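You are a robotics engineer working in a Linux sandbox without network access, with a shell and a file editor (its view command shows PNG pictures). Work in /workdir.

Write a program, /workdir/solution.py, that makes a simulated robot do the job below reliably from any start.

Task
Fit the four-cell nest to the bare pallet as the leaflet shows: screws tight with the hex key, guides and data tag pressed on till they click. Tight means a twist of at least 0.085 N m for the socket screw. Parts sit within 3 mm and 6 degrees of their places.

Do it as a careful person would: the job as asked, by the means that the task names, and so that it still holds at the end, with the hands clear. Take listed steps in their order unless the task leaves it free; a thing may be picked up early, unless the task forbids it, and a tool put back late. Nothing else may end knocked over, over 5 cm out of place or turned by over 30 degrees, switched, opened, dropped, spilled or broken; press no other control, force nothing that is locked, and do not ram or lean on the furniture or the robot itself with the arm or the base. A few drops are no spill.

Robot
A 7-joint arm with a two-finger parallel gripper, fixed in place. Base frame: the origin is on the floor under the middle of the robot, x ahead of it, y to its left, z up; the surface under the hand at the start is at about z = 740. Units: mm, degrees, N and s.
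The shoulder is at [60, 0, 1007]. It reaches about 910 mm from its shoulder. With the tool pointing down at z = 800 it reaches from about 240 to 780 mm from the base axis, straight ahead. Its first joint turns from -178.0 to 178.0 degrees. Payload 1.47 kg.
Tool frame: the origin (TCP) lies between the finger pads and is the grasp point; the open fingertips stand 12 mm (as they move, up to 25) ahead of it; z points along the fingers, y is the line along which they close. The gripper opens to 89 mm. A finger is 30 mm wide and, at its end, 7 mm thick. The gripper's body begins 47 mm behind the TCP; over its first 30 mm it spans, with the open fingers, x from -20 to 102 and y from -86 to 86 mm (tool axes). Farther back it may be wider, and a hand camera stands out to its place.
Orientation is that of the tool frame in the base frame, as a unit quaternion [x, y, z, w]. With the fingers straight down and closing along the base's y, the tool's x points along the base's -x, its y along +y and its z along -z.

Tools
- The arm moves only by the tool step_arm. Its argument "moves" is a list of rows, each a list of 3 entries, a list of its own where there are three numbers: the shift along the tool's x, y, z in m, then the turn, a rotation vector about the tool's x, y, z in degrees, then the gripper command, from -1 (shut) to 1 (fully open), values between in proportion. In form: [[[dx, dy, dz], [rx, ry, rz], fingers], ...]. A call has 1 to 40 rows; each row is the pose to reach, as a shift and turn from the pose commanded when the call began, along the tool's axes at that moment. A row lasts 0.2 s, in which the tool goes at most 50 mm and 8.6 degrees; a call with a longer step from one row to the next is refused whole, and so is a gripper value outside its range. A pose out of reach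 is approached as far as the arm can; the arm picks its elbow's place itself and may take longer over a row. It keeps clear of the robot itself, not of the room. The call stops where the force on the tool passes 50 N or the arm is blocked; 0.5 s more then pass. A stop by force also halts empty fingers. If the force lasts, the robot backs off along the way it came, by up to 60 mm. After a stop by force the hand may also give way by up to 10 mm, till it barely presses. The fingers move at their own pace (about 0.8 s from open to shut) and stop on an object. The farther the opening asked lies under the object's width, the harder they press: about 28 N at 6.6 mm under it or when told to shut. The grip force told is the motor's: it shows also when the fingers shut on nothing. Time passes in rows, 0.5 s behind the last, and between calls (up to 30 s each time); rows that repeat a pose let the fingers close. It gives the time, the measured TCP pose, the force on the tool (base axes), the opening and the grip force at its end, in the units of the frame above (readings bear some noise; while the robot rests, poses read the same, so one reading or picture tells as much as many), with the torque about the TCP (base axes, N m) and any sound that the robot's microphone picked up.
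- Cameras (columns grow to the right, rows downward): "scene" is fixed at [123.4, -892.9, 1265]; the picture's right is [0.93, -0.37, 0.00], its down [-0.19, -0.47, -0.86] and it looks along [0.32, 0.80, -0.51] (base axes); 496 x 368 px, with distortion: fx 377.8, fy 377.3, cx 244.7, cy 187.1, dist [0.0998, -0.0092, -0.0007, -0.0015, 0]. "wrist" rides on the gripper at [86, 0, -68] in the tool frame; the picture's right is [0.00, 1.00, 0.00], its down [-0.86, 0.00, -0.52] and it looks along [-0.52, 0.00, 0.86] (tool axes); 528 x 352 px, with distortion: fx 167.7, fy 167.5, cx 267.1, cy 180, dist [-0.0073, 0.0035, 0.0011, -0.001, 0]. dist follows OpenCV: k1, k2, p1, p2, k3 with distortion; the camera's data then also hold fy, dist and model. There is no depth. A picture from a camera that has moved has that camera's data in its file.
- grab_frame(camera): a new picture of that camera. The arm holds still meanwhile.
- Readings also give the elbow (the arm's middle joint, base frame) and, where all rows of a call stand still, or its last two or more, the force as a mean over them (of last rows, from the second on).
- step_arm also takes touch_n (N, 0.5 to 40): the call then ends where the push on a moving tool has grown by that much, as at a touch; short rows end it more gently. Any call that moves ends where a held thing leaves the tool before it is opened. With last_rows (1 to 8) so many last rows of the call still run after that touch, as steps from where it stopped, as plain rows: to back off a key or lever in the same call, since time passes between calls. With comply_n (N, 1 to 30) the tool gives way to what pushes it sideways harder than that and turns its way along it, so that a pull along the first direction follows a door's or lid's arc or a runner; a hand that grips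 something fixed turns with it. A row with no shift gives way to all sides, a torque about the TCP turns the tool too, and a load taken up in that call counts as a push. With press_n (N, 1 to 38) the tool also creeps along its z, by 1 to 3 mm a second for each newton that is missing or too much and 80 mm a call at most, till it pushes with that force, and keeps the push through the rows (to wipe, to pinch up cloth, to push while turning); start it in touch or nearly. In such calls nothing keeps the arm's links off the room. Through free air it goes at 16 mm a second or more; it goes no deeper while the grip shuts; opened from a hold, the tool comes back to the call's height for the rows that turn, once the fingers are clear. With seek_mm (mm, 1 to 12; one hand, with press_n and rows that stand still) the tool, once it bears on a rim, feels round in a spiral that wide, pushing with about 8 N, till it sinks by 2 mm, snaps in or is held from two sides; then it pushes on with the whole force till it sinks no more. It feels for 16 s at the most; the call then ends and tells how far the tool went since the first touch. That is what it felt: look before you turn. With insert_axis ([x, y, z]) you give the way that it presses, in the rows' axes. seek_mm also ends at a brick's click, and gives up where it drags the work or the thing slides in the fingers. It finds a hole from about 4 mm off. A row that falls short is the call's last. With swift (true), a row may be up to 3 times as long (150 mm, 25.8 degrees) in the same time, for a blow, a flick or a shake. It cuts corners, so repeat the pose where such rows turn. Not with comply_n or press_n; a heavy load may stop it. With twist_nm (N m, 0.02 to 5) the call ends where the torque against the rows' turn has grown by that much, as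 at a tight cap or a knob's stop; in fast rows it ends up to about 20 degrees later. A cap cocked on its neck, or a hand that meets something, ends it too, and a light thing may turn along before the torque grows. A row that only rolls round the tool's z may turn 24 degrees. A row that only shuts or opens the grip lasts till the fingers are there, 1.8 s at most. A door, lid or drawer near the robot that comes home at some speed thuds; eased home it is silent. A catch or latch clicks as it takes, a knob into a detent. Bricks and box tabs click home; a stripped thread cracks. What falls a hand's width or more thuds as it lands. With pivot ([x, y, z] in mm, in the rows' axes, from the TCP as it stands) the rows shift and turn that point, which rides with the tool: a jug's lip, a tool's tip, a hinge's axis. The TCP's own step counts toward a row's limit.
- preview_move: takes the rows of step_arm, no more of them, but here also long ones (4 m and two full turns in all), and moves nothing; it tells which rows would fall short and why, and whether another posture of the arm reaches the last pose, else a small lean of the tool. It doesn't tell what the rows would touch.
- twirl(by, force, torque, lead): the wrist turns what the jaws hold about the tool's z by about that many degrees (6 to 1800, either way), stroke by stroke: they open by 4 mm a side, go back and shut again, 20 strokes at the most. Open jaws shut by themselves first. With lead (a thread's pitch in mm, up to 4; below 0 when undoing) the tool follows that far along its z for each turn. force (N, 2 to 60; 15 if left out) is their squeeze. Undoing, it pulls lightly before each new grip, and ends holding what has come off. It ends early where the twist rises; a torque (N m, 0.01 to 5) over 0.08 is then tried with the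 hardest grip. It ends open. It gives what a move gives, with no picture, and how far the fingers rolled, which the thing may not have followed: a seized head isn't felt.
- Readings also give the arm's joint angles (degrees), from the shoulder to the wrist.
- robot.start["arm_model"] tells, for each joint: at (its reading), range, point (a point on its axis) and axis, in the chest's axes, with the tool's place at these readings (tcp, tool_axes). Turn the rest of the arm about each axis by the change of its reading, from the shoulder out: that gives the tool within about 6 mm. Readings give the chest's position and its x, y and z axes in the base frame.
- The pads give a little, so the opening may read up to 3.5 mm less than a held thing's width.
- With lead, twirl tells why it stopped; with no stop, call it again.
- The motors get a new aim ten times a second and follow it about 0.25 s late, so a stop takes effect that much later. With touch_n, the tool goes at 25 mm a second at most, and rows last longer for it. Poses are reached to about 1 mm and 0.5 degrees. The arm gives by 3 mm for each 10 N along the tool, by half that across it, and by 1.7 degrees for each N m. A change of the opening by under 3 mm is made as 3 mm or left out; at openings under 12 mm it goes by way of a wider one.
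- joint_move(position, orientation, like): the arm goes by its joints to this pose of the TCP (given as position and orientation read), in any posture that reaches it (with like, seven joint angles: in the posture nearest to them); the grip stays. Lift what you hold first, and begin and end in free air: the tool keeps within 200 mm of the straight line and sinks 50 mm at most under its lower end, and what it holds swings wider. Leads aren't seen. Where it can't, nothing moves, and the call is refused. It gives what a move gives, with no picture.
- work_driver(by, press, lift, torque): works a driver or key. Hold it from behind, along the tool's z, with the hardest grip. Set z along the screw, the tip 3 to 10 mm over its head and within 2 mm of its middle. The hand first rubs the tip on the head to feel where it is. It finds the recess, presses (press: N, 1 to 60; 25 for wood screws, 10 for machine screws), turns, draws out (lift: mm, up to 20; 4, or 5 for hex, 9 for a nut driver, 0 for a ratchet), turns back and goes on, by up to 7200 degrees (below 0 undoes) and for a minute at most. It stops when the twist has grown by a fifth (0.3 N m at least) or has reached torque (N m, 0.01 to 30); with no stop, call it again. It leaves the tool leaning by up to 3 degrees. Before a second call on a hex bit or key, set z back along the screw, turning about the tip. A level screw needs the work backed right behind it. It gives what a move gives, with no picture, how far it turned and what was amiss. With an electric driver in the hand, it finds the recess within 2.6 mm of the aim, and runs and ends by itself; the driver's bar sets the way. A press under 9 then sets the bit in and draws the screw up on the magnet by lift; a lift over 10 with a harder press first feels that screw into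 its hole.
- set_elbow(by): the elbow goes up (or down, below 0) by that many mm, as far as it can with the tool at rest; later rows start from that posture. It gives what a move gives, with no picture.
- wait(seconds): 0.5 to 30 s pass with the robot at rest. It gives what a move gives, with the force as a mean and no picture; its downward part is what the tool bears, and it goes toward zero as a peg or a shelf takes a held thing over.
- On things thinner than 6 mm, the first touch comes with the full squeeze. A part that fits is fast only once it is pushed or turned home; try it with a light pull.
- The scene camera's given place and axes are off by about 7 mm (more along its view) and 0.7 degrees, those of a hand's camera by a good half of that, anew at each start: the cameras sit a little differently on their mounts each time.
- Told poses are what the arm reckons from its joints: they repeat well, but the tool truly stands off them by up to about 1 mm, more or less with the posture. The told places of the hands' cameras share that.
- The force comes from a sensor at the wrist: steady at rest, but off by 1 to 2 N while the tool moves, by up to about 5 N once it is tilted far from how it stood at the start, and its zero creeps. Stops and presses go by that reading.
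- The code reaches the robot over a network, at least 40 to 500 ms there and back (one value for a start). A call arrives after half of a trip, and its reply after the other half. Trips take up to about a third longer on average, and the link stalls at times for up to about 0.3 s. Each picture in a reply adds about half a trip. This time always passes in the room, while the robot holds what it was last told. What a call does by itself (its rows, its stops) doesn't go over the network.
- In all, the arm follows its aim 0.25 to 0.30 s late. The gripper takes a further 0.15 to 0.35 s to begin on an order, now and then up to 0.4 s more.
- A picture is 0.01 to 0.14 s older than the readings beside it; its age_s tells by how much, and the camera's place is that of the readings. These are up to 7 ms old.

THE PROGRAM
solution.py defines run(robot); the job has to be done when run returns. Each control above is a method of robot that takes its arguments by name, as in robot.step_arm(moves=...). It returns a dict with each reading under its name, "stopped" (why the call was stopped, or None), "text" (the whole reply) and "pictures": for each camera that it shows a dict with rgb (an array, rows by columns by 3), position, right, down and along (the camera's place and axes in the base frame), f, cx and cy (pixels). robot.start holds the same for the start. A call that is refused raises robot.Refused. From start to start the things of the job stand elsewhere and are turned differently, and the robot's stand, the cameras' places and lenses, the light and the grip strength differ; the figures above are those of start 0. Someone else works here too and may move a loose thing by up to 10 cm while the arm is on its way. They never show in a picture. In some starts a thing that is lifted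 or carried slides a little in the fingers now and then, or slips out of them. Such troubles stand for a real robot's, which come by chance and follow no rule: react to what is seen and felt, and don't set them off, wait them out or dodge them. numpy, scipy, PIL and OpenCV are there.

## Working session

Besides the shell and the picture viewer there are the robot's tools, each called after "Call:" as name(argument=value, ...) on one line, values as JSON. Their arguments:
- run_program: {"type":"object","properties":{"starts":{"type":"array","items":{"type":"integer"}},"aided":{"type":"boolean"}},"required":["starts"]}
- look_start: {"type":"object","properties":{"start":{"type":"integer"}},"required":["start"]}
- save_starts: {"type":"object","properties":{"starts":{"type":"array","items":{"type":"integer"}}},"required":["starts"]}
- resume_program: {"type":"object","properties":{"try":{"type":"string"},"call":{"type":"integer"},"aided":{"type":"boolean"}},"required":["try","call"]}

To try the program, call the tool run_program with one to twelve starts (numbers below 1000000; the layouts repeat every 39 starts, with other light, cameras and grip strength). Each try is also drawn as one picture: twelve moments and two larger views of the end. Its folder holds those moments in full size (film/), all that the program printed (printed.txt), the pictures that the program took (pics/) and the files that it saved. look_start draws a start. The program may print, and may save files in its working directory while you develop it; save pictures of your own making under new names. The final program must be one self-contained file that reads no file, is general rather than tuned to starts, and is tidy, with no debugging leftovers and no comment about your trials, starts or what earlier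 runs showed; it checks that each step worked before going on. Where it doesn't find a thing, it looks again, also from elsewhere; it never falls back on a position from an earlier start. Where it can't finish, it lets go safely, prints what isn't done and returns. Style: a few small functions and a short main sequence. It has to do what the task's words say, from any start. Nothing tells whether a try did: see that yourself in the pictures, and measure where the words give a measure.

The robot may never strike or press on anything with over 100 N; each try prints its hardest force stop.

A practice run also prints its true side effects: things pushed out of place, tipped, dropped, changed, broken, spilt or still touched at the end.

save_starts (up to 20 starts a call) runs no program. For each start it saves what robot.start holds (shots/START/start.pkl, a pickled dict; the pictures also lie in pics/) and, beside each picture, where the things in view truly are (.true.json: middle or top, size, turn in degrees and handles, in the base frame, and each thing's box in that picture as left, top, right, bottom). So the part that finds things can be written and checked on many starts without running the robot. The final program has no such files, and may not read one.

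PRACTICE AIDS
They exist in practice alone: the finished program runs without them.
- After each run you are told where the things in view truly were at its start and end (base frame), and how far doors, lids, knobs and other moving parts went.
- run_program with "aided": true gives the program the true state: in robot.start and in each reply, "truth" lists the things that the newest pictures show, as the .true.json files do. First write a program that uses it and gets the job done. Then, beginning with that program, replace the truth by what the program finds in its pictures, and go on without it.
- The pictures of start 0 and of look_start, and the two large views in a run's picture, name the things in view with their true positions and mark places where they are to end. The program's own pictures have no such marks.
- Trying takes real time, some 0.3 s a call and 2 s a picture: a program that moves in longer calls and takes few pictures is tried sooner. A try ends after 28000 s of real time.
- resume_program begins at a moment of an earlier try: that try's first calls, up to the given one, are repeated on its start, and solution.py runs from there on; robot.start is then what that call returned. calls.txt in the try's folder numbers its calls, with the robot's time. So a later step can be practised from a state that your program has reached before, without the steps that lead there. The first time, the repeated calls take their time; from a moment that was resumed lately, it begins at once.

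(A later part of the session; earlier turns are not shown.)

```bash
cd /workdir; cut -c1-230 runs/023_start2/log.txt | head -330
```

```text
[31 56s] set up [('rail', [-308.0, 92.0, -19.0], np.float64(1.0)), ('rail', [-399.0, 120.0, -18.0], np.float64(1.0)), ('x key', [391.0, 30.0, 26.0], np.float64(0.88)), ('guide', [63.0, -203.0, -21.0], np.float64(0.85)), ('guide', 
[31 56s] === FIT rail [ 0. 45. 11.]
[35 78s] take rail [-308.   91.  -18.] m1.00 cost 1.2 w 28 43 tilts 7 7 to [ 0. 45. 11.] view 15
[38 82s]     near 15 [ 0.1 -0.3 -0. ] m1.00
[40 87s]     felt None
[42 91s]    width 28.1
[45 94s]     hold rail true-est [-1.75  0.1  -2.11] tilt 0 0.1 yaw -90.0 -90.0 ('in tool', array([0.2, 1.8, 2.1]))
[45 94s]     inhand fit 16 [-0.2  0.6  0.1] [ 0.  -0.1 -0. ] 0.83 tilt 8
[48 99s]     felt 0.4
[49 102s]      step_arm {'press_n': 10, 'seek_mm': 4} [537.7, 2.7, 800.6] F [1.4, -0.3, -1.2] w 28.1 ['the tool went since the first touch: [-1.1, -0.5, -11.3]', 'stopped in row 5: it sank and bears again, or is held from two side
[49 102s]     pressed (10,) {'seek': 4} [ -0.9  -0.4 -11.4] [ 1.4 -0.3 -1.2]
[50 104s]     pressed (8,) {} [ 0.5  0.  -0.3] [-2.9 -0.8  5.9]
[53 108s]     near 17 [-0.1  0.3  0.9] m1.00
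[53 108s]     DONE rail true-est [-1.33 -0.19 -0.84] tilt 0 0.0 yaw -90.0 -90.0 
[53 108s] === FIT rail [ -0. -45.  11.]
[58 117s] take rail [-398.  119.  -19.] m1.00 cost 1.3 w 28 43 tilts -8 -7 to [ -0. -45.  11.] view 20
[62 123s]     near 20 [0.3 0.1 0.6] m1.00
[64 128s]     felt None
[66 132s]    width 28.1
[68 135s]     hold rail true-est [-1.57  0.21 -1.7 ] tilt 0 0.2 yaw 90.0 -90.0 ('in tool', array([-0.4,  1.6,  1.7]))
[68 135s]     inhand fit 21 [-0.6  0.5 -0.5] [ 0.   0.5 -0. ] 0.83 tilt -8
[71 140s]     felt 0.0
[72 144s]      step_arm {'press_n': 10, 'seek_mm': 4} [448.0, 7.1, 800.1] F [0.0, -0.4, -1.7] w 28.1 ['the tool went since the first touch: [-0.6, 0.0, -10.9]', 'stopped in row 5: it sank and bears again, or is held from two sides
[72 144s]     pressed (10,) {'seek': 4} [ -0.9  -0.6 -11.5] [ 0.  -0.4 -1.7]
[73 146s]     pressed (8,) {} [ 0.3  0.  -0.4] [-3.   0.5  3.9]
[76 149s]     near 22 [-0.1  0.4  0.9] m1.00
[76 149s]     DONE rail true-est [-1.33 -0.19 -0.84] tilt 0 0.0 yaw 90.0 -90.0 
[76 149s] === FIT screw [108.  45.  16.]
[81 161s] take screw [342. 145. -26.] m0.94 cost 4.6 w 10 25 tilts 18 -68 to [108.  45.  31.] view 25
[85 167s]     near 25 [-0.2  0.1 -0. ] m0.88
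[87 173s]     felt -0.9
[90 177s]    width 9.5
[94 183s]     hold screw true-est [-1.23 -0.76  0.5 ] tilt 1 0.2 yaw 43.0 -120.2 ('in tool', array([1. , 0.7, 1. ]))
[94 183s]     inhand fit 26 [0.2 0.3 0.6] [ 1.2 -1.1 -0.1] 0.84 tilt -67
[97 189s]     felt -1.7
[98 194s]      step_arm {'press_n': 10, 'seek_mm': 4} [548.7, -79.4, 815.1] F [-1.2, 0.5, 1.4] w 9.5 ['the tool went since the first touch: [-2.3, 2.8, -9.0]', 'stopped in row 5: it sank and bears again, or is held from two sides'
[98 194s]     pressed (10,) {'seek': 4} [-1.8  3.2 -9.4] [-1.2  0.5  1.4]
[99 196s]     pressed (8,) {} [ 0.2  0.1 -0.1] [-3.4  1.5  8.2]
[102 200s]     near 27 [-0.5  0.5  0. ] m0.86
[102 200s]     DONE screw true-est [-1.32 -0.19 -0.84] tilt 0 0.0 yaw 33.0 -90.0 
[102 200s] === FIT screw [-108.   45.   16.]
[108 214s] SHOVE screw [459.  40. -26.] [ 28. -69.   0.] False 0 -25
[108 214s]     free above 20.0
[108 214s] trying again: there is no clear way
[114 230s] SHOVE screw [253.  85. -26.] [24. 58.  0.] False 0 -25
[119 242s]     felt -1.5
[127 260s] take screw [290. 121. -26.] m0.91 cost 2.7 w 10 25 tilts -48 38 to [-108.   45.   27.] view 34
[133 270s]     near 34 [ 0.2  0.7 -0. ] m0.91
[135 275s]     felt -0.4
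[138 279s]    width 9.5
[143 288s]     hold screw true-est [-0.34  0.05 -1.02] tilt 1 0.1 yaw 75.0 90.0 ('in tool', array([ 0.7, -0.3,  0.8]))
[143 288s]     inhand fit 35 [-0.7  0.5  1.4] [ 0.8 -0.8 -0. ] 0.86 tilt 37
[146 293s]     felt None
[148 296s]     pressed (8,) {} [ 0.4  1.5 -2.4] [-3.3  0.7  7.6]
[151 300s]     near 36 [-0.4 -0.2 -0. ] m0.83
[151 300s]     DONE screw true-est [-1.34 -0.19 -0.84] tilt 0 0.0 yaw 79.0 -90.0 
[151 300s] === FIT screw [108. -45.  16.]
[157 312s] SHOVE screw [459.  41. -26.] [  0. -69.   0.] False 0 0
[162 326s]     felt -1.1
[172 346s] SHOVE screw [475.  11. -26.] [  0. -45.   0.] False 0 0
[172 346s]     free above 10.0
[179 362s]     felt -1.0
[182 368s]     free above 10.0
[187 378s] take screw [481.  -0. -26.] m0.92 cost 2.5 w 10 25 tilts -63 22 to [108. -45.  23.] view 43
[191 388s]     near 43 [-0.6 -0.1 -0. ] m0.92
[193 394s]     felt -0.8
[196 398s]    width 9.5
[196 398s]     free above 10.0
[202 406s]     hold screw true-est [-0.21 -0.39  0.92] tilt 1 0.2 yaw -151.0 45.0 ('in tool', array([-0.7,  0.1, -0.7]))
[202 406s]     inhand fit 44 [-1.2  0.4 -0.7] [1.3 0.4 0. ] 0.84 tilt 22
[205 411s]     felt None
[207 415s]     pressed (8,) {} [ 0.2 -0.1 -0.1] [-3.8  0.8  7.8]
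[210 419s]     near 45 [-0.1  0.2 -0. ] m0.87
[210 419s]     DONE screw true-est [-1.32 -0.19 -0.84] tilt 0 0.0 yaw -150.0 -90.0 
[210 419s] === FIT screw [-108.  -45.   16.]
[215 429s] SHOVE screw [363.  89. -23.] [16. 48.  0.] True 0 0
[219 440s]     felt -0.5
[226 453s] take screw [378. 130. -26.] m0.94 cost 4.7 w 34 41 tilts 0 0 to [-165.   70.    4.] view 50
[229 459s]     near 50 [-0.   0.1 -0. ] m0.90
[231 464s]     felt -0.9
[234 469s]    width 33.8
[237 476s]     felt -0.5
[243 486s] take screw [-165.   71.    4.] m0.93 cost 3.7 w 10 25 tilts 33 -53 to [-108.  -45.   31.] view 53
[246 494s]     near 53 [-0.   0.1 -0. ] m0.89
[248 499s]     felt -1.0
[251 504s]    width 9.5
[253 508s]     hold screw true-est [-0.86 -0.32 -1.51] tilt 1 0.3 yaw -121.0 75.0 ('in tool', array([-1.5, -0.8,  0.5]))
[253 508s]     inhand fit 54 [-0.1  0.3 -0. ] [ 0.4 -1.1 -0. ] 0.73 tilt -52
[256 513s]     felt None
[258 516s]     pressed (8,) {} [ 0.  -0.1  0. ] [-2.1 -0.6  6.2]
[261 520s]     near 55 [-0.1  0.1  0. ] m0.87
[261 520s]     DONE screw true-est [-1.34 -0.19 -0.84] tilt 0 0.0 yaw -124.0 -90.0 
[261 520s] === FIT hex key [391.  30.  26.]
[261 520s] another viewpoint is needed: there is no clear way
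[266 530s] take hex key [390.  30.  26.] m0.80 cost 0.7 w 18 33 tilts 15 15 to [391.  30.  26.] view 58
[271 538s]     near 58 [-0.3 -0.  -0. ] m0.86
[273 543s]     felt None
[275 546s]    width 17.9
[277 548s]     hold hex key true-est [-0.46 -0.34 -1.93] tilt 0 0.2 yaw 0.0 0.2 ('in tool', array([0.1, 0.3, 2. ]))
[277 548s]     inhand fit 59 [-0.1  0.4  1.2] [-0.3  0.5 -0.6] 0.73 tilt 15
[280 553s]     felt None
[280 556s]     MOVED hex key [523.0, -385.0, 822.0] 0.0 -> [523.0, -385.0, 796.0] 0.0 0
[282 558s]     pressed (8,) {} [ 0.  -0.1  0. ] [-1.8  1.8  7.4]
[285 562s]     near 60 [ 0.4  0.1 -0. ] m0.85
[285 562s]     DONE hex key true-est [-0.28  0.51 -0.84] tilt 0 0.0 yaw 0.0 -0.1 
[285 562s] take hex key [391.  30.  26.] m1.00 cost 0.0 w 18 33 tilts 0 0 to [391.  30.  26.] view 61
[288 566s]     near 61 [ 0.2 -0.1 -0. ] m0.86
[290 571s]     felt None
[292 574s]    width 17.9
[292 574s] DRIVE [108.  45.  16.] tw 0.05
[293 574s]     hold hex key true-est [-0.27 -0.08 -0.59] tilt 0 0.1 yaw 0.0 -0.2 ('in tool', array([-0.3,  0.1,  0.6]))
[293 574s]     inhand fit 62 [-0.2  0.2  0.2] [ 0.3  0.  -0.5] 0.81 tilt 0
[295 584s]     roll (307.0, 24, 9) {'press_n': 6, 'twist_nm': 0.15} [ 0.7  0.  -1.5] j7 145 tw 0.060 [-1.4 -0.4  4.8] False
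[298 597s]     roll (307.0, 24, 3) {'press_n': 6, 'twist_nm': 0.15} [ 0.6  0.  -2.3] j7 145 tw 0.050 [-1.7  0.4  5.6] False
[301 610s]     roll (307.0, 24, 3) {'press_n': 6, 'twist_nm': 0.15} [ 0.6 -0.1 -5.6] j7 144 tw 0.060 [-1.1 -0.2  2.4] False
[304 623s]     roll (307.0, 24, 3) {'press_n': 6, 'twist_nm': 0.15} [ 0.9  0.3 -6.5] j7 144 tw 0.050 [-2.7  0.1  5.8] False
[307 636s]     roll (307.0, 24, 3) {'press_n': 6, 'twist_nm': 0.15} [ 0.8 -0.4 -7.3] j7 144 tw 0.060 [-2.8  0.2  6.3] False
[310 649s]     roll (307.0, 24, 3) {'press_n': 6, 'twist_nm': 0.15} [-0.  -0.4 -8.1] j7 144 tw 0.060 [-3.3 -0.2  5.9] False
[313 662s]      step_arm {'press_n': 6} [538.2, -102.7, 893.0] F [-0.9, -0.1, 0.8] w 17.9 ['stopped in row 16: the torque grew by the amount asked']
[313 662s]     roll (307.0, 24, 3) {'press_n': 6, 'twist_nm': 0.15} [-0.1  0.1 -8.9] j7 94 tw 0.050 [-0.9 -0.1  0.8] True
[314 663s]     roll (10, 3) {'press_n': 6} [ 0.7 -0.1 -8.9] j7 104 tw 0.090 [-2.3 -0.1  5.2] False
[315 665s]     roll (10, 3) {'press_n': 6} [ 0.3 -0.1 -8.9] j7 113 tw 0.420 [-3.5  0.7  5.6] False
[316 666s]     roll (-8, 8) {} [ 0.7 -0.3 -8.9] j7 106 tw 0.040 [-2.4  0.   5.2] False
[317 668s] DRIVE [-108.   45.   16.] tw 0.05
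[318 668s]     hold hex key true-est [-1.69 -0.25 -1.06] tilt 0 0.2 yaw -121.0 -121.1 ('in tool', array([1.1, 1.3, 1.1]))
[318 668s]     inhand fit 63 [-0.4  0.   0. ] [ 0.3  0.3 -0.3] 0.79 tilt 0
[320 681s]     roll (307.0, 24, 9) {'press_n': 6, 'twist_nm': 0.15} [-0.   0.5 -1.7] j7 145 tw 0.060 [-2.2 -0.1  4.2] False
[323 695s]     roll (307.0, 24, 3) {'press_n': 6, 'twist_nm': 0.15} [ 0.2  0.5 -5.1] j7 146 tw 0.060 [-2.3 -0.8  4. ] False
[326 708s]     roll (307.0, 24, 3) {'press_n': 6, 'twist_nm': 0.15} [ 0.1  0.4 -6.1] j7 145 tw 0.060 [-2.4 -0.6  5.6] False
[329 720s]     roll (307.0, 24, 3) {'press_n': 6, 'twist_nm': 0.15} [ 0.4  0.1 -6.8] j7 145 tw 0.050 [-2.5 -0.6  6. ] False
[332 733s]     roll (307.0, 24, 3) {'press_n': 6, 'twist_nm': 0.15} [ 0.1  0.2 -7.6] j7 144 tw 0.050 [-2.8 -0.6  5.3] False
[335 746s]     roll (307.0, 24, 3) {'press_n': 6, 'twist_nm': 0.15} [ 0.2 -0.1 -8.6] j7 145 tw 0.050 [-2.5  0.   5. ] False
[338 759s]      step_arm {'press_n': 6} [538.2, 113.1, 892.8] F [-1.1, -0.4, 0.4] w 17.9 ['stopped in row 15: the torque grew by the amount asked']
[338 759s]     roll (307.0, 24, 3) {'press_n': 6, 'twist_nm': 0.15} [-0.1 -0.1 -9.1] j7 74 tw 0.050 [-1.1 -0.4  0.4] True
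[339 761s]     roll (10, 3) {'press_n': 6} [-0.1  0.5 -9.2] j7 84 tw 0.070 [-3.1 -1.5  6.4] False
[340 762s]     roll (10, 3) {'press_n': 6} [-0.   0.2 -9.2] j7 94 tw 0.420 [-3.6 -1.3  5.4] False
[341 764s]     roll (-8, 8) {} [ 0.3  0.6 -9.2] j7 87 tw 0.040 [-2.2 -1.   5. ] False
[342 765s] DRIVE [108. -45.  16.] tw 0.04
[343 765s]     hold hex key true-est [-1.82 -0.51 -0.25] tilt 0 0.0 yaw -75.0 -75.1 ('in tool', array([0. , 1.9, 0.2]))
[343 765s]     inhand fit 64 [-0.8  0.2 -0.2] [ 0.1  0.3 -0.3] 0.81 tilt 0
[345 778s]     roll (307.0, 24, 9) {'press_n': 6, 'twist_nm': 0.15} [ 0.3 -0.4 -2.2] j7 145 tw 0.050 [-1.2 -0.2  3.3] False
[348 790s]     roll (307.0, 24, 3) {'press_n': 6, 'twist_nm': 0.15} [-0.1 -0.1 -2.9] j7 145 tw 0.050 [-2.5 -0.9  4. ] False
[351 803s]     roll (307.0, 24, 3) {'press_n': 6, 'twist_nm': 0.15} [ 0.2 -0.5 -3.7] j7 145 tw 0.040 [-1.7 -0.2  4. ] False
[354 816s]     roll (307.0, 24, 3) {'press_n': 6, 'twist_nm': 0.15} [ 0.2 -0.4 -4.6] j7 145 tw 0.050 [-2.9  0.   5.4] False
[357 829s]     roll (307.0, 24, 3) {'press_n': 6, 'twist_nm': 0.15} [ 0.2 -0.5 -7.9] j7 146 tw 0.040 [-1.8 -0.4  5.2] False
[360 842s]     roll (307.0, 24, 3) {'press_n': 6, 'twist_nm': 0.15} [ 0.1 -0.5 -9. ] j7 146 tw 0.060 [-2.7  0.5  5.9] False
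[363 855s]      step_arm {'press_n': 6} [448.8, -102.9, 892.5] F [-0.5, -0.3, 0.4] w 17.9 ['stopped in row 16: the torque grew by the amount asked']
[363 855s]     roll (307.0, 24, 3) {'press_n': 6, 'twist_nm': 0.15} [ 0.5 -0.1 -9.4] j7 95 tw 0.020 [-0.5 -0.3  0.4] True
[364 857s]     roll (10, 3) {'press_n': 6} [ 1.4  0.  -9.6] j7 105 tw 0.060 [-2.7  0.2  5.1] False
[365 858s]     roll (10, 3) {'press_n': 6} [ 0.4 -0.2 -9.5] j7 114 tw 0.180 [-2.9  0.   6.3] False
[366 860s]     roll (10, 3) {'press_n': 6} [ 0.6  0.  -9.5] j7 124 tw 0.520 [-3.6 -0.2  6.2] False
[367 862s]     roll (-8, 8) {} [ 1.4 -0.2 -9.5] j7 117 tw 0.030 [-2.4 -0.3  5.7] False
[368 863s] DRIVE [-108.  -45.   16.] tw 0.05
[369 863s]     hold hex key true-est [-1.58 -0.49 -0.33] tilt 1 0.3 yaw -132.0 -132.7 ('in tool', array([1.4, 0.8, 0.3]))
[369 863s]     inhand fit 65 [-0.5  0.1 -0.5] [ 0.2  0.2 -0.3] 0.81 tilt 0
[371 876s]     roll (307.0, 24, 9) {'press_n': 6, 'twist_nm': 0.15} [-0.1  0.4 -5. ] j7 145 tw 0.060 [-2.4 -1.   5.9] False
[374 889s]     roll (307.0, 24, 3) {'press_n': 6, 'twist_nm': 0.15} [ 0.3  0.4 -6.1] j7 145 tw 0.050 [-2.4 -0.7  4.1] False
[377 902s]     roll (307.0, 24, 3) {'press_n': 6, 'twist_nm': 0.15} [-0.2  0.1 -6.8] j7 145 tw 0.050 [-1.3 -0.5  3.5] False
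[380 915s]     roll (307.0, 24, 3) {'press_n': 6, 'twist_nm': 0.15} [ 0.6  0.1 -7.7] j7 145 tw 0.050 [-2.3  0.   3.7] False
[383 928s]     roll (307.0, 24, 3) {'press_n': 6, 'twist_nm': 0.15} [ 0.5  0.5 -8.6] j7 145 tw 0.060 [-2.6 -1.4  5.3] False
[386 941s]     roll (307.0, 24, 3) {'press_n': 6, 'twist_nm': 0.15} [ 0.1  0.  -9.4] j7 145 tw 0.040 [-3.7 -0.8  6.8] False
[389 953s]      step_arm {'press_n': 6} [448.1, 113.4, 892.1] F [-0.6, -0.5, 0.0] w 17.5 ['stopped in row 13: the torque grew by the amount asked']
[389 953s]     roll (307.0, 24, 3) {'press_n': 6, 'twist_nm': 0.15} [-0.2  0.2 -9.8] j7 39 tw 0.040 [-0.6 -0.5  0. ] True
[390 955s]     roll (10, 3) {'press_n': 6} [ 0.5  0.4 -9.6] j7 49 tw 0.070 [-3.1 -0.7  5.9] False
[391 956s]     roll (10, 3) {'press_n': 6} [-0.   0.6 -9.6] j7 58 tw 0.390 [-4.1 -2.   6. ] False
[392 958s]     roll (-8, 8) {} [ 0.5 -0.1 -9.6] j7 50 tw 0.040 [-2.5 -0.4  6. ] False
[393 959s] PUT BACK
[395 962s]     hold hex key true-est [-0.57  0.02  0.87] tilt 0 0.2 yaw 0.0 -0.1 ('in tool', array([-0.6, -0. , -0.9]))
[395 962s]     inhand fit 66 [-0.6  0.1 -1. ] [ 0.4  0.3 -0.1] 0.8 tilt 0
[398 968s]     felt None
[398 971s]     MOVED hex key [523.0, -385.0, 824.0] 0.0 -> [523.0, -385.0, 796.0] 0.0 0
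[400 973s]     pressed (8,) {} [ 0.4 -0.3  0. ] [-3.1  2.4  7.5]
[402 977s] === FIT hex key [391.  30.  26.]
[403 977s]     near 67 [-4.7  2.4 -0. ] m0.79
[403 977s]     free above 10.0
[410 989s]     near 68 [-4.1  2.3 -0. ] m0.69
[420 1007s] take hex key [387.  28.  26.] m0.87 cost 0.9 w 18 33 tilts 12 15 to [391.  30.  26.] view 74
[425 1016s]     near 74 [ 0.3  0.4 -0. ] m0.85
[427 1021s]     felt None
[429 1024s]    width 17.9
[431 1026s]     hold hex key true-est [-0.97 -0.57 -0.43] tilt 1 0.1 yaw 0.0 -0.0 ('in tool', array([-0.8,  0.6,  0.7]))
[431 1026s]     inhand fit 75 [-0.7  0.4  0.3] [-0.3  0.8 -0.3] 0.75 tilt 15
[434 1031s]     felt None
[434 1034s]     MOVED hex key [523.0, -385.0, 823.0] 0.0 -> [523.0, -385.0, 796.0] 0.0 0
[436 1036s]     pressed (8,) {} [-0.1 -0.2 -0.1] [-1.6  1.1  8.2]
[439 1040s]     near 76 [-4.1  2.3 -0. ] m0.78
[445 1051s]     near 77 [-3.8  2.3 -0. ] m0.70
[455 1069s] take hex key [387.  28.  26.] m0.85 cost 0.9 w 18 33 tilts 12 15 to [391.  30.  26.] view 83
[460 1078s]     near 83 [0.2 0.4 0. ] m0.85
[462 1082s]     felt None
[464 1086s]    width 17.9
[466 1087s]     hold hex key true-est [-0.34 -0.16 -0.07] tilt 1 0.1 yaw 0.0 0.0 ('in tool', array([-0.3,  0.2,  0.2]))
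[466 1087s]     inhand fit 84 [-0.3  0.3 -0.3] [-0.3  0.7 -0.5] 0.72 tilt 15
[469 1091s]     felt 5.4
[469 1098s]     MOVED hex key [523.0, -386.0, 832.0] 0.0 -> [522.0, -385.0, 796.0] 0.0 1
[470 1098s]      step_arm {'press_n': 10, 'seek_mm': 4} [525.5, -386.3, 849.7] F [-0.6, 0.4, 0.6] w 17.9 ['the tool went since the first touch: [-0.7, 0.0, -36.0]', 'stopped in row 5: it sank and bears again, or is held from two s
[470 1098s]     pressed (10,) {'seek': 4} [ -0.6  -0.5 -36.3] [-0.6  0.4  0.6]
[471 1100s]     pressed (8,) {} [ 0.5 -0.1 -0.1] [-2.7  2.1  8.3]
[474 1104s]     near 85 [ 3.1 -0.1  0. ] m0.83
[480 1114s]     near 86 [ 2.4 -0.1 -0. ] m0.76
[490 1132s] take hex key [388.  31.  26.] m0.84 cost 0.8 w 72 87 tilts -3 0 to [391.  30.  26.] view 92
[495 1143s]     near 92 [ 0.3 -0.1 -0. ] m0.82
[497 1148s]     felt None
[499 1152s]    width 71.8
[501 1154s]     hold hex key true-est [-0.13 -3.08 -0.7 ] tilt 3 0.2 yaw 0.0 -0.2 ('in tool', array([-3.1, -0.1,  0.7]))
[501 1154s]     inhand fit 93 [-0.2  1.  -0.6] [-0.3  0.2 -0.3] 0.84 tilt 0
[504 1158s]     felt 5.9
[505 1176s]      step_arm {'press_n': 10, 'seek_mm': 4} [523.7, -385.3, 880.3] F [-0.2, -1.4, 6.5] w 71.8 ['the tool went since the first touch: [0.1, 0.3, -1.2]']
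[505 1176s]     pressed (10,) {'seek': 4} [ 0.5  0.  -1.5] [-0.2 -1.4  6.5]
[506 1178s]     pressed (8,) {} [-0.2  0.5  0. ] [-0.5 -1.2  7.8]
[506 1178s] trying again: the hex key does not go in
[507 1179s] PUT BACK
[509 1180s]     hold hex key true-est [-0.02 -5.23 -0.52] tilt 5 4.1 yaw 0.0 -0.0 ('in tool', array([-5.3,  0. ,  0.2]))
[509 1180s]     inhand fit 94 [-0.4  0.9 -0.7] [-0.4  0.2 -0.2] 0.85 tilt -4
[511 1184s]     felt 5.3
[511 1199s]     MOVED hex key [524.0, -388.0, 832.0] 0.0 -> [524.0, -384.0, 796.0] 0.0 3
[512 1199s]      step_arm {'press_n': 10, 'seek_mm': 4} [526.7, -383.6, 844.8] F [-0.6, -0.4, 0.6] w 71.8 ['the tool went since the first touch: [0.6, 2.9, -36.2]', 'stopped in row 5: it sank and bears again, or is held from two s
[512 1199s]     pressed (10,) {'seek': 4} [  1.1   2.7 -36.3] [-0.6 -0.4  0.6]
[513 1200s]     pressed (8,) {} [ 0.2 -0.1 -0.1] [-3.   1.6  7.8]
[520 1212s] take hex key [392.  32.  26.] m0.78 cost 0.8 w 72 87 tilts 4 0 to [391.  30.  26.] view 97
[525 1219s]     near 97 [ 0.1 -0.5  0. ] m0.85
[527 1224s]     felt None
[529 1228s]    width 71.8
[531 1229s]     hold hex key true-est [-0.62  2.31  0.28] tilt 3 0.2 yaw 0.0 -0.1 ('in tool', array([ 2.3, -0.6, -0.3]))
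[531 1229s]     inhand fit 98 [ 0.3  0.7 -1.4] [-0.7  1.  -0.4] 0.85 tilt 0
[533 1232s]     felt 5.2
[533 1246s]     MOVED hex key [522.0, -383.0, 832.0] 0.0 -> [522.0, -386.0, 796.0] 0.0 2
[534 1246s]      step_arm {'press_n': 10, 'seek_mm': 4} [521.8, -387.0, 845.2] F [-1.1, 1.0, 0.0] w 71.8 ['the tool went since the first touch: [-1.7, -1.2, -35.8]', 'stopped in row 5: it sank and bears again, or is held from two 
[534 1246s]     pressed (10,) {'seek': 4} [ -1.4  -1.2 -35.9] [-1.1  1.   0. ]
[535 1248s]     pressed (8,) {} [ 0.5 -0.2 -0.1] [-3.5  2.9  7.6]
[538 1252s]     near 99 [-0.8 -1.8 -0. ] m0.84
[538 1252s]     DONE hex key true-est [-1.28 -0.49 -0.84] tilt 2 0.0 yaw 0.0 -0.1 
[538 1252s] === FIT side guide [ 0. 86. 20.]
[543 1263s] take side guide [-320. -163.  -21.] m0.78 cost 3.7 w 64 79 tilts -60 30 to [ 0. 86. 20.] view 102
[548 1270s]     near 102 [-0.8 -0.1 -0. ] m0.82
[550 1275s]     felt None
[552 1279s]    width 63.8
[556 1286s]     hold side guide true-est [-0.43 -0.69 -0.45] tilt 0 0.1 yaw -90.0 -90.0 ('in tool', array([-0.1,  0.7,  0.6]))
[556 1286s]     inhand fit 103 [-0.1  0.7 -1. ] [-0.5  0.2 -0.2] 0.68 tilt 30
[559 1291s]     felt 0.4
[560 1309s]      step_arm {'press_n': 10, 'seek_mm': 4} [595.3, 5.0, 802.9] F [2.1, -0.7, 5.6] w 63.8 ['the tool went since the first touch: [0.6, -0.4, -1.2]']
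[560 1309s]     pressed (10,) {'seek': 4} [  0.8   0.  -10.7] [ 2.1 -0.7  5.6]
[561 1311s]     pressed (8,) {} [0. 0. 0.] [ 0.7 -0.6  7.8]
[563 1315s]     free above 10.0
[569 1324s]     felt 1.3
[570 1328s]      step_arm {'press_n': 35} [580.5, 4.7, 835.3] F [-15.9, -0.8, 34.3] w 0.0 ['heard: snap']
[570 1328s]     pressed (35, 2.4) {} [ 1.8 -0.3 -1.2] [-15.9  -0.8  34.3]
[571 1329s]     press_home False
[573 1331s]     near 104 [0.6 0.2 0. ] m0.74
[573 1331s]     DONE side guide true-est [ 0.17 -0.18 -0.84] tilt 0 0.0 yaw -90.0 -90.0 
[573 1331s] === FIT side guide [ -0. -86.  20.]
[578 1340s] take side guide [  62. -203.  -21.] m0.88 cost 1.7 w 64 79 tilts 22 23 to [-290.   50.  -21.] view 107
[582 1355s]     near 107 [ 0.3 -0.6  0. ] m0.82
[584 1360s]     felt None
[586 1364s]    width 63.8
[591 1376s]     felt 0.7
[597 1385s] take side guide [-290.   51.  -21.] m0.82 cost 4.2 w 64 79 tilts -67 22 to [ -0. -86.  20.] view 110
[600 1388s]     near 110 [ 0.5 -0.5 -0. ] m0.60
[602 1394s]     felt None
[605 1398s]    width 63.8
[609 1406s]     hold side guide true-est [-1.04 -0.87 -0.19] tilt 0 0.2 yaw -90.0 -90.2 ('in tool', array([-0.9,  0.9,  0.6]))
[609 1406s]     inhand fit 111 [-0.3  0.5 -1.3] [ 0.5  0.5 -0.7] 0.83 tilt 22
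[612 1411s]     felt None
[614 1415s]     pressed (8,) {} [ 0.1  0.1 -0.2] [-3.1  0.1  5.3]
[621 1426s]     felt 1.3
[622 1430s]      step_arm {'press_n': 35} [409.2, 5.8, 835.0] F [-15.9, -0.5, 34.6] w 0.0 ['heard: snap']
[622 1430s]     pressed (35, 2.4) {} [ 1.   0.4 -1.5] [-15.9  -0.5  34.6]
[623 1431s]     press_home False
[625 1433s]     near 112 [-1.4  0.2  0. ] m0.76
[625 1433s]     DONE side guide true-est [-1.83 -0.2  -0.84] tilt 0 0.0 yaw -90.0 -90.0 
[625 1433s] === FIT stop post [71. 45. 28.]
[629 1448s] take stop post [ 256. -144.  -14.] m0.84 cost 0.7 w 16 31 tilts 0 0 to [71. 45. 28.] view 115
[632 1456s]     near 115 [-0.5  0.1 -0. ] m0.82
[634 1461s]     felt None
[636 1464s]    width 16.0
[638 1467s]     hold stop post true-est [-1.78 -0.19 -0.83] tilt 0 0.3 yaw 1.0 -0.0 ('in tool', array([-1.8,  0.2,  0.8]))
[638 1467s]     inhand fit 116 [-1.1  0.7  0.4] [ 0.3  0.6 -0.2] 0.71 tilt 0
[641 1473s]     felt None
[643 1476s]     pressed (8,) {} [ 0.3 -0.2 -0.7] [-5.3  0.4  8. ]
[646 1481s]     near 117 [ 1.1  0.2 -0. ] m0.86
[646 1481s]     DONE stop post true-est [-1.33 -0.19 -2.84] tilt 0 0.0 yaw 1.0 -90.0 
[646 1481s] === FIT stop post [-71.  45.  28.]
[650 1493s] take stop post [ 226. -193.  -14.] m0.87 cost 0.8 w 16 31 tilts 8 7 to [-71.  45.  28.] view 120
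[653 1500s]     near 120 [ 0.6  0.2 -0. ] m0.84
[655 1505s]     felt None
[657 1508s]    width 16.0
[660 1512s]     hold stop post true-est [-1.54 -0.4  -1.1 ] tilt 0 0.1 yaw 30.0 -15.0 ('in tool', array([-1.2,  0.8,  1.3]))
[660 1512s]     inhand fit 121 [-1.3  0.7  0.5] [0.3 0.4 0.1] 0.76 tilt 7
[663 1517s]     felt None
[665 1520s]     pressed (8,) {} [ 0.1  0.1 -0.2] [-4.9 -0.8  7.9]
[668 1524s]     near 122 [ 1.4  0.1 -0. ] m0.83
[668 1524s]     DONE stop post true-est [-1.34 -0.19 -2.84] tilt 0 0.0 yaw 30.0 -90.0 
[668 1524s] === FIT stop post [ 71. -45.  28.]
[673 1536s] take stop post [492.  22. -14.] m0.84 cost 0.8 w 16 31 tilts -7 -7 to [ 71. -45.  28.] view 125
[676 1543s]     near 125 [-0.2 -0.   0. ] m0.79
[678 1548s]     felt None
[680 1552s]    width 16.0
[683 1556s]     hold stop post true-est [-1.08 -0.6  -0.87] tilt 0 0.1 yaw 76.0 75.1 ('in tool', array([-1. , -0.9,  0.8]))
[683 1556s]     inhand fit 126 [-1.   0.7  0. ] [0.2 0.2 0.5] 0.77 tilt -7
[686 1562s]     felt None
[688 1566s]     pressed (8,) {} [ 0.   0.  -0.1] [-4.2  0.7  7.2]
[691 1569s]     near 127 [0.7 1.  0. ] m0.86
[691 1569s]     DONE stop post true-est [-1.33 -0.19 -2.84] tilt 0 0.0 yaw 77.0 -90.0 
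[691 1569s] === FIT stop post [-71. -45.  28.]
[695 1578s] take stop post [330. 189. -14.] m0.83 cost 0.9 w 16 31 tilts -7 -7 to [-71. -45.  28.] view 130
[699 1586s]     near 130 [-0.2 -0.3 -0. ] m0.84
[701 1590s]     felt None
[703 1594s]    width 16.0
[705 1596s]     hold stop post true-est [-1.95  0.32 -0.72] tilt 1 0.2 yaw 25.0 -45.0 ('in tool', array([-1.7,  1.2,  0.5]))
[705 1596s]     inhand fit 131 [-1.3  0.6  0.1] [0.5 0.5 0.5] 0.83 tilt -8
[708 1601s]     felt None
[710 1606s]     pressed (8,) {} [ 0.1 -0.1 -0.2] [-4.4 -1.6  6.7]
[713 1609s]     near 132 [ 0.6  0.1 -0. ] m0.86
[713 1609s]     DONE stop post true-est [-1.34 -0.19 -2.84] tilt 0 0.0 yaw 25.0 -90.0 
[713 1609s] === FIT coding peg [180. -40.   7.]
[719 1620s] take coding peg [ 156. -230.  -11.] m0.83 cost 1.0 w 20 35 tilts 15 15 to [180. -40.   7.] view 135
[723 1628s]     near 135 [-0.  -1.1  0. ] m0.81
[725 1633s]     felt None
[727 1636s]    width 19.8
[729 1638s]     hold coding peg true-est [-0.07 -0.1  -0.86] tilt 0 0.1 yaw -151.0 14.9 ('in tool', array([0.1, 0.1, 0.9]))
[729 1638s]     inhand fit 136 [ 1.2  0.6 -0.5] [ 0.5 -0.3  0.2] 0.82 tilt 15
[732 1643s]     felt -0.5
[733 1662s]      step_arm {'press_n': 10, 'seek_mm': 4} [451.8, -175.0, 800.5] F [-1.6, -1.8, 9.4] w 19.8 ['the tool went since the first touch: [-0.7, 0.3, 0.0]']
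[733 1662s]     pressed (10,) {'seek': 4} [ -0.1   0.2 -10.6] [-1.6 -1.8  9.4]
[734 1663s]     pressed (8,) {} [0.1 0.  0. ] [-1.1 -2.   7.5]
[737 1668s]     near 137 [0.  0.1 0. ] m0.86
[737 1668s]     DONE coding peg true-est [-1.32  0.81 -0.84] tilt 0 0.0 yaw -151.0 -90.0 
[737 1668s] === FIT data tag [-180.    0.    8.]
[743 1682s] take data tag [-118. -168.  -22.] m0.74 cost 0.8 w 32 47 tilts 7 7 to [-180.    0.    8.] view 140
[746 1687s]     near 140 [0.4 0.6 0. ] m0.77
```

```bash
cd /workdir
tail -8 runs/023_start2/log.txt | cut -c1-200; echo; sed -n '/FIT screw/,$p' runs/023_start3/log.txt | cut -c1-170 | head -40; echo; grep -v "inhand\|near\|felt\|pressed\|width" runs/023_start4/log.txt | sed -n '/FIT hex/,$p' | cut -c1-200 | head -40
```

```text
[757 1714s]      step_arm {'press_n': 10, 'seek_mm': 4} [489.5, 186.1, 797.7] F [-1.1, -0.3, 0.3] w 31.5 ['the tool went since the first touch: [-0.7, -0.2, -1.3]', 'heard: snap', 'stopped in row 5: i
[757 1714s]     pressed (10,) {'seek': 4} [-0.8 -0.1 -6.7] [-1.1 -0.3  0.3]
[758 1716s]     pressed (8,) {} [0. 0. 0.] [-3.9 -1.6  6.2]
[765 1727s]     felt 0.1
[766 1731s]     pressed (35, 2.4) {} [ 0.3  0.2 -0.2] [-16.8  -7.5  34.6]
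[767 1732s]     press_home False
[769 1734s]     near 142 [0.1 0.6 0. ] m0.80
[769 1734s]     DONE data tag true-est [-1.34 -0.19 -0.84] tilt 0 0.0 yaw 67.0 -90.0 

[77 148s] === FIT screw [108.  45.  16.]
[77 148s] another viewpoint is needed: there is no clear way
[80 155s] another viewpoint is needed: there is no clear way
[80 155s] another viewpoint is needed: there is no clear way
[80 155s] another viewpoint is needed: there is no clear way
[80 155s] trying again: there is no viewpoint
[82 160s] another viewpoint is needed: there is no clear way
[82 160s] another viewpoint is needed: there is no clear way
[82 160s] another viewpoint is needed: there is no clear way
[82 160s] trying again: there is no viewpoint
[85 167s] another viewpoint is needed: there is no clear way
[85 167s] another viewpoint is needed: there is no clear way
[85 167s] another viewpoint is needed: there is no clear way
[85 167s] trying again: there is no viewpoint
[88 173s] another viewpoint is needed: there is no clear way
[88 173s] another viewpoint is needed: there is no clear way
[88 173s] another viewpoint is needed: there is no clear way
[88 173s] trying again: there is no viewpoint
[91 179s] another viewpoint is needed: there is no clear way
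[91 179s] another viewpoint is needed: there is no clear way
[91 179s] another viewpoint is needed: there is no clear way
[91 179s] trying again: there is no viewpoint
[94 185s] another viewpoint is needed: there is no clear way
[94 185s] another viewpoint is needed: there is no clear way
[94 185s] another viewpoint is needed: there is no clear way
[94 185s] trying again: there is no viewpoint
[97 191s] another viewpoint is needed: there is no clear way
[97 191s] another viewpoint is needed: there is no clear way
[97 191s] another viewpoint is needed: there is no clear way
[97 191s] trying again: there is no viewpoint
[100 197s] another viewpoint is needed: there is no clear way
[100 197s] another viewpoint is needed: there is no clear way
[100 197s] another viewpoint is needed: there is no clear way
[100 197s] trying again: there is no viewpoint
[103 203s] another viewpoint is needed: there is no clear way
[103 203s] another viewpoint is needed: there is no clear way
[103 203s] another viewpoint is needed: there is no clear way
[103 203s] trying again: there is no viewpoint
[106 209s] another viewpoint is needed: there is no clear way
[106 209s] another viewpoint is needed: there is no clear way

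[222 393s] === FIT hex key [390.  30.  26.]
[230 403s]     DONE hex key true-est [-0.72  0.22 -0.34] tilt 0 0.0 yaw 45.0 45.0 
[230 403s] take hex key [390.  30.  26.] m1.00 cost 0.0 w 18 33 tilts 0 0 to [390.  30.  26.] view 53
[239 417s] DRIVE [108.  45.  16.] tw 0.0
[240 417s]     hold hex key true-est [ 0.33  0.51 -0.65] tilt 0 0.2 yaw 45.0 45.0 ('in tool', array([ 0.6, -0.1,  0.6]))
[242 427s]     roll (307.0, 24, 9) {'press_n': 6, 'twist_nm': 0.15} [-0.2  1.  -1.4] j7 133 tw 0.000 [-0.5 -1.8  5.2] False
[245 439s]     roll (307.0, 24, 3) {'press_n': 6, 'twist_nm': 0.15} [ 0.   1.  -1.5] j7 133 tw 0.010 [-0.9 -1.2  5.8] False
[248 451s]     roll (307.0, 24, 3) {'press_n': 6, 'twist_nm': 0.15} [ 0.   1.2 -1.9] j7 133 tw 0.000 [-0.6 -1.6  5.1] False
[251 463s]     roll (307.0, 24, 3) {'press_n': 6, 'twist_nm': 0.15} [-0.1  1.2 -2.3] j7 133 tw 0.010 [-0.5 -1.4  4.7] False
[254 475s]     roll (307.0, 24, 3) {'press_n': 6, 'twist_nm': 0.15} [-0.3  1.8 -2.6] j7 133 tw 0.010 [-0.7 -1.1  4.9] False
[257 487s]     roll (307.0, 24, 3) {'press_n': 6, 'twist_nm': 0.15} [ 0.1  1.9 -3.2] j7 133 tw 0.010 [-0.6 -0.8  4.5] False
[260 499s]     roll (307.0, 24, 3) {'press_n': 6, 'twist_nm': 0.15} [ 0.7 -0.1 -2.4] j7 133 tw 0.010 [ 0.  -2.2  4.7] False
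[263 511s]     roll (307.0, 24, 3) {'press_n': 6, 'twist_nm': 0.15} [ 0.3  0.4 -2.7] j7 134 tw 0.010 [ 0.4 -2.3  5.7] False
[266 523s]     roll (307.0, 24, 3) {'press_n': 6, 'twist_nm': 0.15} [ 0.   1.7 -4.2] j7 134 tw 0.000 [-0.3  0.   4.1] False
[269 536s]     roll (307.0, 24, 3) {'press_n': 6, 'twist_nm': 0.15} [ 0.9  0.1 -3.4] j7 133 tw 0.010 [-0.1 -2.9  6.3] False
[272 548s]     roll (307.0, 24, 3) {'press_n': 6, 'twist_nm': 0.15} [ 1.3  0.2 -3.8] j7 133 tw 0.020 [-0.1 -2.4  6.2] False
[275 560s]     roll (307.0, 24, 3) {'press_n': 6, 'twist_nm': 0.15} [ 0.5  0.2 -4.2] j7 133 tw 0.010 [ 0.5 -2.   4.8] False
[278 572s]     roll (307.0, 24, 3) {'press_n': 6, 'twist_nm': 0.15} [ 0.8  0.2 -4.5] j7 133 tw 0.020 [ 0.3 -2.   6.3] False
[281 584s]     roll (307.0, 24, 3) {'press_n': 6, 'twist_nm': 0.15} [-0.1  1.6 -9.1] j7 132 tw 0.020 [0.6 0.1 5.3] False
[283 592s] trying again: the screw does not get tight
[284 594s] PUT BACK
[286 597s]     hold hex key true-est [1.53 1.85 0.35] tilt 3 0.2 yaw 45.0 45.0 ('in tool', array([ 2.4, -0.2, -0.4]))
[289 615s]     MOVED hex key [643.0, 239.0, 832.0] 45.0 -> [640.0, 237.0, 796.0] 45.0 3
[290 615s]      step_arm {'press_n': 10, 'seek_mm': 4} [639.0, 236.4, 841.6] F [0.6, -1.0, 0.9] w 17.7 ['the tool went since the first touch: [-3.4, -1.2, -36.0]', 'stopped in row 5: it sank and bears
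[293 620s] === FIT hex key [390.  30.  26.]
[294 620s]     free above 10.0
[317 655s] take hex key [393.  30.  26.] m0.69 cost 0.9 w 72 87 tilts 6 0 to [390.  30.  26.] view 63
[328 670s]     hold hex key true-est [-2.92  2.33  0.48] tilt 5 0.2 yaw 45.0 44.8 ('in tool', array([ 3.7, -0.4, -0.5]))
[331 690s]      step_arm {'press_n': 10, 'seek_mm': 4} [641.7, 238.7, 879.3] F [-0.7, -0.5, 6.9] w 72.1 ['the tool went since the first touch: [-0.1, 1.1, -1.4]']
[332 692s] trying again: the hex key does not go in
[333 693s] PUT BACK
[335 694s]     hold hex key true-est [-4.72  5.43  0.29] tilt 5 6.2 yaw 45.0 45.2 ('in tool', array([ 7.1,  0.5, -1. ]))
[339 715s]      step_arm {'press_n': 10, 'seek_mm': 4} [638.5, 237.3, 879.8] F [0.0, -2.4, 9.3] w 72.1 ['the tool went since the first touch: [-0.5, 0.1, -0.5]']
[340 718s]     MOVED hex key [638.0, 242.0, 832.0] 45.0 -> [701.0, 108.0, 750.0] 53.0 91
[341 718s]      step_arm {} [637.9, 237.8, 879.8] F [0.6, -1.6, 0.5] w 80.1 ['heard: thud']
[348 727s] LOOK FOR {} view 68
[348 727s]    still missing {}
[348 727s] trying again: it is no longer where it was seen
[354 738s] take hex key [525. -20. -23.] m0.55 cost 2.8 w 72 87 tilts -34 53 to [390.  30.  26.] view 70
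[361 750s]     MOVED hex key [700.0, 107.0, 749.0] 53.0 -> [700.0, 107.0, 794.0] 53.0 90
```

```bash
cd /workdir && grep -v "inhand\|near\|felt\|pressed\|width" runs/023_start5/log.txt | sed -n '/FIT screw/,$p' | cut -c1-170 | head -90
```

```text
[73 134s] === FIT screw [108.  45.  16.]
[78 146s] take screw [ 290. -160.  -26.] m0.84 cost 2.8 w 10 25 tilts 48 -38 to [108.  45.  27.] view 25
[89 167s]     hold screw true-est [-1.2   0.3   0.45] tilt 1 0.2 yaw -120.0 44.7 ('in tool', array([-0.2, -1.1, -0.7]))
[97 178s]     DONE screw true-est [-0.44 -0.09 -0.24] tilt 0 0.0 yaw -119.0 -90.0 
[97 178s] === FIT screw [-108.   45.   16.]
[102 189s] SHOVE screw [302.  92. -24.] [-23.  32.   0.] True 0 0
[117 221s] SHOVE screw [282. 228. -26.] [ 11. -25.   0.] False 0 25
[117 221s]     free above 90.0
[125 238s]     free above 90.0
[130 250s] take screw [294. 105. -26.] m0.85 cost 3.6 w 10 25 tilts -33 53 to [-108.   45.   31.] view 34
[143 275s]     hold screw true-est [ 0.2   0.26 -1.03] tilt 1 0.1 yaw -59.0 -45.1 ('in tool', array([ 0.8, -0.3,  0.7]))
[157 296s]     DONE screw true-est [-0.39 -0.09 -0.24] tilt 0 0.0 yaw -53.0 -90.0 
[157 296s] === FIT screw [108. -45.  16.]
[163 307s] SHOVE screw [287. 212. -26.] [ 36. -15.   0.] False 0 -40
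[163 307s]     free above 60.0
[165 315s]     MOVED leaflet [733.0, 24.0, 873.0] -91.0 -> [734.0, 25.0, 873.0] -91.0 0
[172 326s]     free above 60.0
[178 339s] take screw [299. 199. -26.] m0.84 cost 6.9 w 10 17 tilts -33 53 to [108. -45.  31.] view 43
[191 357s]     hold screw true-est [-0.5   0.64 -0.74] tilt 3 0.1 yaw 16.0 -74.9 ('in tool', array([0.1, 0.3, 1. ]))
[195 379s]      step_arm {'press_n': 10, 'seek_mm': 4} [407.8, -78.0, 824.7] F [0.1, -0.8, 7.7] w 9.2 ['the tool went since the first touch: [4.0, -1.1, -2.6]']
[215 411s] take screw [438.  24. -24.] m0.80 cost 6.3 w 10 17 tilts 25 -68 to [108. -45.  31.] view 52
[223 424s] trying again: the screw is not properly between the fingers
[228 433s] take screw [437.  23. -24.] m0.80 cost 5.8 w 10 17 tilts 25 -68 to [108. -45.  31.] view 55
[239 451s]     hold screw true-est [-0.93  1.16 -0.43] tilt 2 0.2 yaw 76.0 -104.9 ('in tool', array([-0.7,  1.2, -0.6]))
[247 462s]     DONE screw true-est [-0.44 -0.07 -0.24] tilt 0 0.0 yaw 82.0 -90.0 
[247 462s] === FIT screw [-108.  -45.   16.]
[255 473s] take screw [156. -33.   4.] m0.81 cost 3.6 w 10 25 tilts -33 53 to [-108.  -45.   31.] view 60
[267 492s]     hold screw true-est [-0.5   0.07 -0.86] tilt 1 0.1 yaw 180.0 -15.0 ('in tool', array([0.4, 0.1, 0.9]))
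[271 514s]      step_arm {'press_n': 10, 'seek_mm': 4} [416.7, 152.9, 819.1] F [5.1, -2.0, 7.6] w 8.8 ['the tool went since the first touch: [-4.7, -3.6, 0.2]']
[280 529s]     DONE screw true-est [-0.39 -0.07 -0.24] tilt 0 0.0 yaw -171.0 -90.0 
[280 529s] === FIT hex key [390.  30.  26.]
[285 536s] take hex key [394.  31.  25.] m0.71 cost 0.6 w 72 87 tilts 4 0 to [390.  30.  26.] view 67
[296 551s]     hold hex key true-est [-1.27  4.38  0.62] tilt 5 0.3 yaw 0.0 0.0 ('in tool', array([ 4.4, -1.3, -0.6]))
[299 569s]     MOVED hex key [472.0, -332.0, 832.0] 0.0 -> [471.0, -320.0, 795.0] 0.0 12
[300 569s]      step_arm {'press_n': 10, 'seek_mm': 4} [472.4, -328.4, 842.7] F [-0.2, -0.4, 0.3] w 71.9 ['the tool went since the first touch: [-0.9, 7.5, -37.4]', 'stop
[301 573s]     MOVED hex key [472.0, -320.0, 795.0] 0.0 -> [472.0, -322.0, 792.0] 1.0 26
[317 594s] take hex key [380.  30.  20.] m0.74 cost 1.1 w 72 87 tilts -14 7 to [390.  30.  26.] view 76
[328 608s]     hold hex key true-est [-0.69  4.13  0.41] tilt 4 0.1 yaw 0.0 -0.1 ('in tool', array([ 4. , -0.7, -0.9]))
[330 623s]     MOVED hex key [473.0, -332.0, 832.0] 0.0 -> [472.0, -336.0, 796.0] 0.0 2
[331 623s]      step_arm {'press_n': 10, 'seek_mm': 4} [472.1, -336.8, 844.6] F [0.1, 0.0, 0.7] w 71.9 ['the tool went since the first touch: [-1.1, -2.4, -35.9]', 'stopp
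[348 647s] take hex key [394.  31.  25.] m0.73 cost 1.0 w 18 33 tilts 13 15 to [390.  30.  26.] view 85
[357 661s]     hold hex key true-est [-0.82  0.66  0.56] tilt 1 0.3 yaw 0.0 0.0 ('in tool', array([-0.9, -0.7, -0.3]))
[360 670s]     MOVED hex key [472.0, -334.0, 832.0] 0.0 -> [473.0, -335.0, 796.0] 0.0 2
[361 670s]      step_arm {'press_n': 10, 'seek_mm': 4} [477.7, -336.4, 848.9] F [0.1, -0.1, 0.7] w 18.0 ['the tool went since the first touch: [1.9, -1.1, -35.9]', 'stopp
[379 699s] take hex key [387.  31.  26.] m0.80 cost 0.7 w 72 87 tilts -6 0 to [390.  30.  26.] view 94
[390 718s]     hold hex key true-est [-0.83 -3.51 -0.86] tilt 5 0.2 yaw 0.0 -0.2 ('in tool', array([-3.5, -0.8,  0.8]))
[392 738s]     MOVED hex key [473.0, -339.0, 832.0] 0.0 -> [476.0, -349.0, 795.0] 0.0 13
[393 738s]      step_arm {'press_n': 10, 'seek_mm': 4} [477.1, -341.0, 843.7] F [0.1, -0.1, 1.0] w 71.9 ['the tool went since the first touch: [3.8, -5.3, -37.9]', 'stopp
[394 742s]     MOVED hex key [477.0, -350.0, 795.0] -1.0 -> [438.0, -228.0, 767.0] 9.0 90
[395 742s]      step_arm {} [477.6, -341.4, 843.6] F [0.3, 0.3, 0.0] w 80.1 ['heard: thud']
[410 765s] take hex key [364.   9.  11.] m0.72 cost 3.9 w 72 87 tilts -54 53 to [390.  30.  26.] view 103
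[418 778s] trying again: joint_move was refused: it found no way there; nothing moved
[418 778s] PUT BACK
[419 782s]     MOVED hex key [438.0, -228.0, 811.0] 9.0 -> [438.0, -228.0, 771.0] 9.0 90
[420 784s]     MOVED hex key [438.0, -228.0, 771.0] 9.0 -> [439.0, -228.0, 767.0] 9.0 90
[428 795s] take hex key [361.   8.  21.] m0.70 cost 1.6 w 72 87 tilts -22 12 to [-290.   50.  -23.] view 106
[439 817s]     MOVED hex key [492.0, 262.0, 806.0] 180.0 -> [492.0, 262.0, 778.0] 180.0 117
[440 818s]     MOVED hex key [492.0, 262.0, 778.0] 180.0 -> [488.0, 264.0, 779.0] 178.0 129
[447 828s] LOOK FOR {'hex key': 1} view 109
[453 836s]    still missing {'hex key': 1}
[453 836s] trying again: it is no longer where it was seen
[453 836s] LOOK FOR {'hex key': 1} view 112
[473 859s]    still missing {}
[479 869s] LOOK FOR {'hex key': 1} view 123
[485 876s]    still missing {}
[485 876s] trying again: it is no longer where it was seen
[489 886s] take hex key [-284.   50.  -12.] m0.51 cost 6.7 w 72 87 tilts 25 -68 to [390.  30.  26.] view 128
[501 908s]     hold hex key true-est [-2.14 25.47 74.52] tilt 139 0.2 yaw -173.0 -0.2 ('in tool', array([ 59.2,   2. , -51.9]))
[506 918s]     MOVED hex key [471.0, -310.0, 852.0] -173.0 -> [458.0, -494.0, 749.0] -157.0 90
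[507 918s]      step_arm {} [472.9, -317.7, 816.9] F [0.4, -0.7, 0.1] w 82.1 ['heard: thud']
[509 920s]     free above 20.0
[532 953s] take hex key [550.  16. -18.] m0.69 cost 3.1 w 72 87 tilts -56 38 to [390.  30.  26.] view 137
[540 967s]     MOVED hex key [458.0, -494.0, 749.0] -157.0 -> [458.0, -494.0, 794.0] -157.0 90
[541 967s]     free above 100.0
[543 970s] trying again: joint_move was refused: it found no way there; nothing moved
[543 970s] PUT BACK
[543 970s]     free above 100.0
[544 974s]     MOVED hex key [459.0, -494.0, 893.0] -157.0 -> [459.0, -494.0, 794.0] -156.0 90
[545 976s]     MOVED hex key [459.0, -494.0, 794.0] -156.0 -> [459.0, -494.0, 754.0] -157.0 90
[546 978s]     MOVED hex key [459.0, -494.0, 754.0] -157.0 -> [459.0, -494.0, 749.0] -157.0 90
[555 991s] take hex key [552.  17. -11.] m0.70 cost 2.7 w 72 87 tilts -46 53 to [390.  30.  26.] view 140
[561 1001s]     MOVED hex key [458.0, -495.0, 749.0] -157.0 -> [459.0, -494.0, 794.0] -157.0 90
[562 1001s]     free above 90.0
[568 1010s]     hold hex key true-est [-1.12 -8.68  2.48] tilt 9 0.1 yaw 0.0 -0.0 ('in tool', array([-7.3, -1.1,  5.4]))
[572 1036s]     MOVED hex key [472.0, -348.0, 811.0] 0.0 -> [473.0, -358.0, 794.0] 0.0 17
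[573 1036s]      step_arm {'press_n': 10, 'seek_mm': 4} [472.6, -330.8, 833.3] F [2.9, -0.6, 5.8] w 71.9 ['the tool went since the first touch: [0.0, -4.0, -2.7]']
[574 1040s]     MOVED hex key [472.0, -358.0, 794.0] 0.0 -> [474.0, -330.0, 788.0] 7.0 115
[575 1040s]      step_arm {} [472.4, -330.5, 833.5] F [0.9, -0.5, -0.3] w 80.1 ['heard: thud']
[577 1041s]     free above 10.0
[593 1066s] trying again: it did not work in many attempts
```

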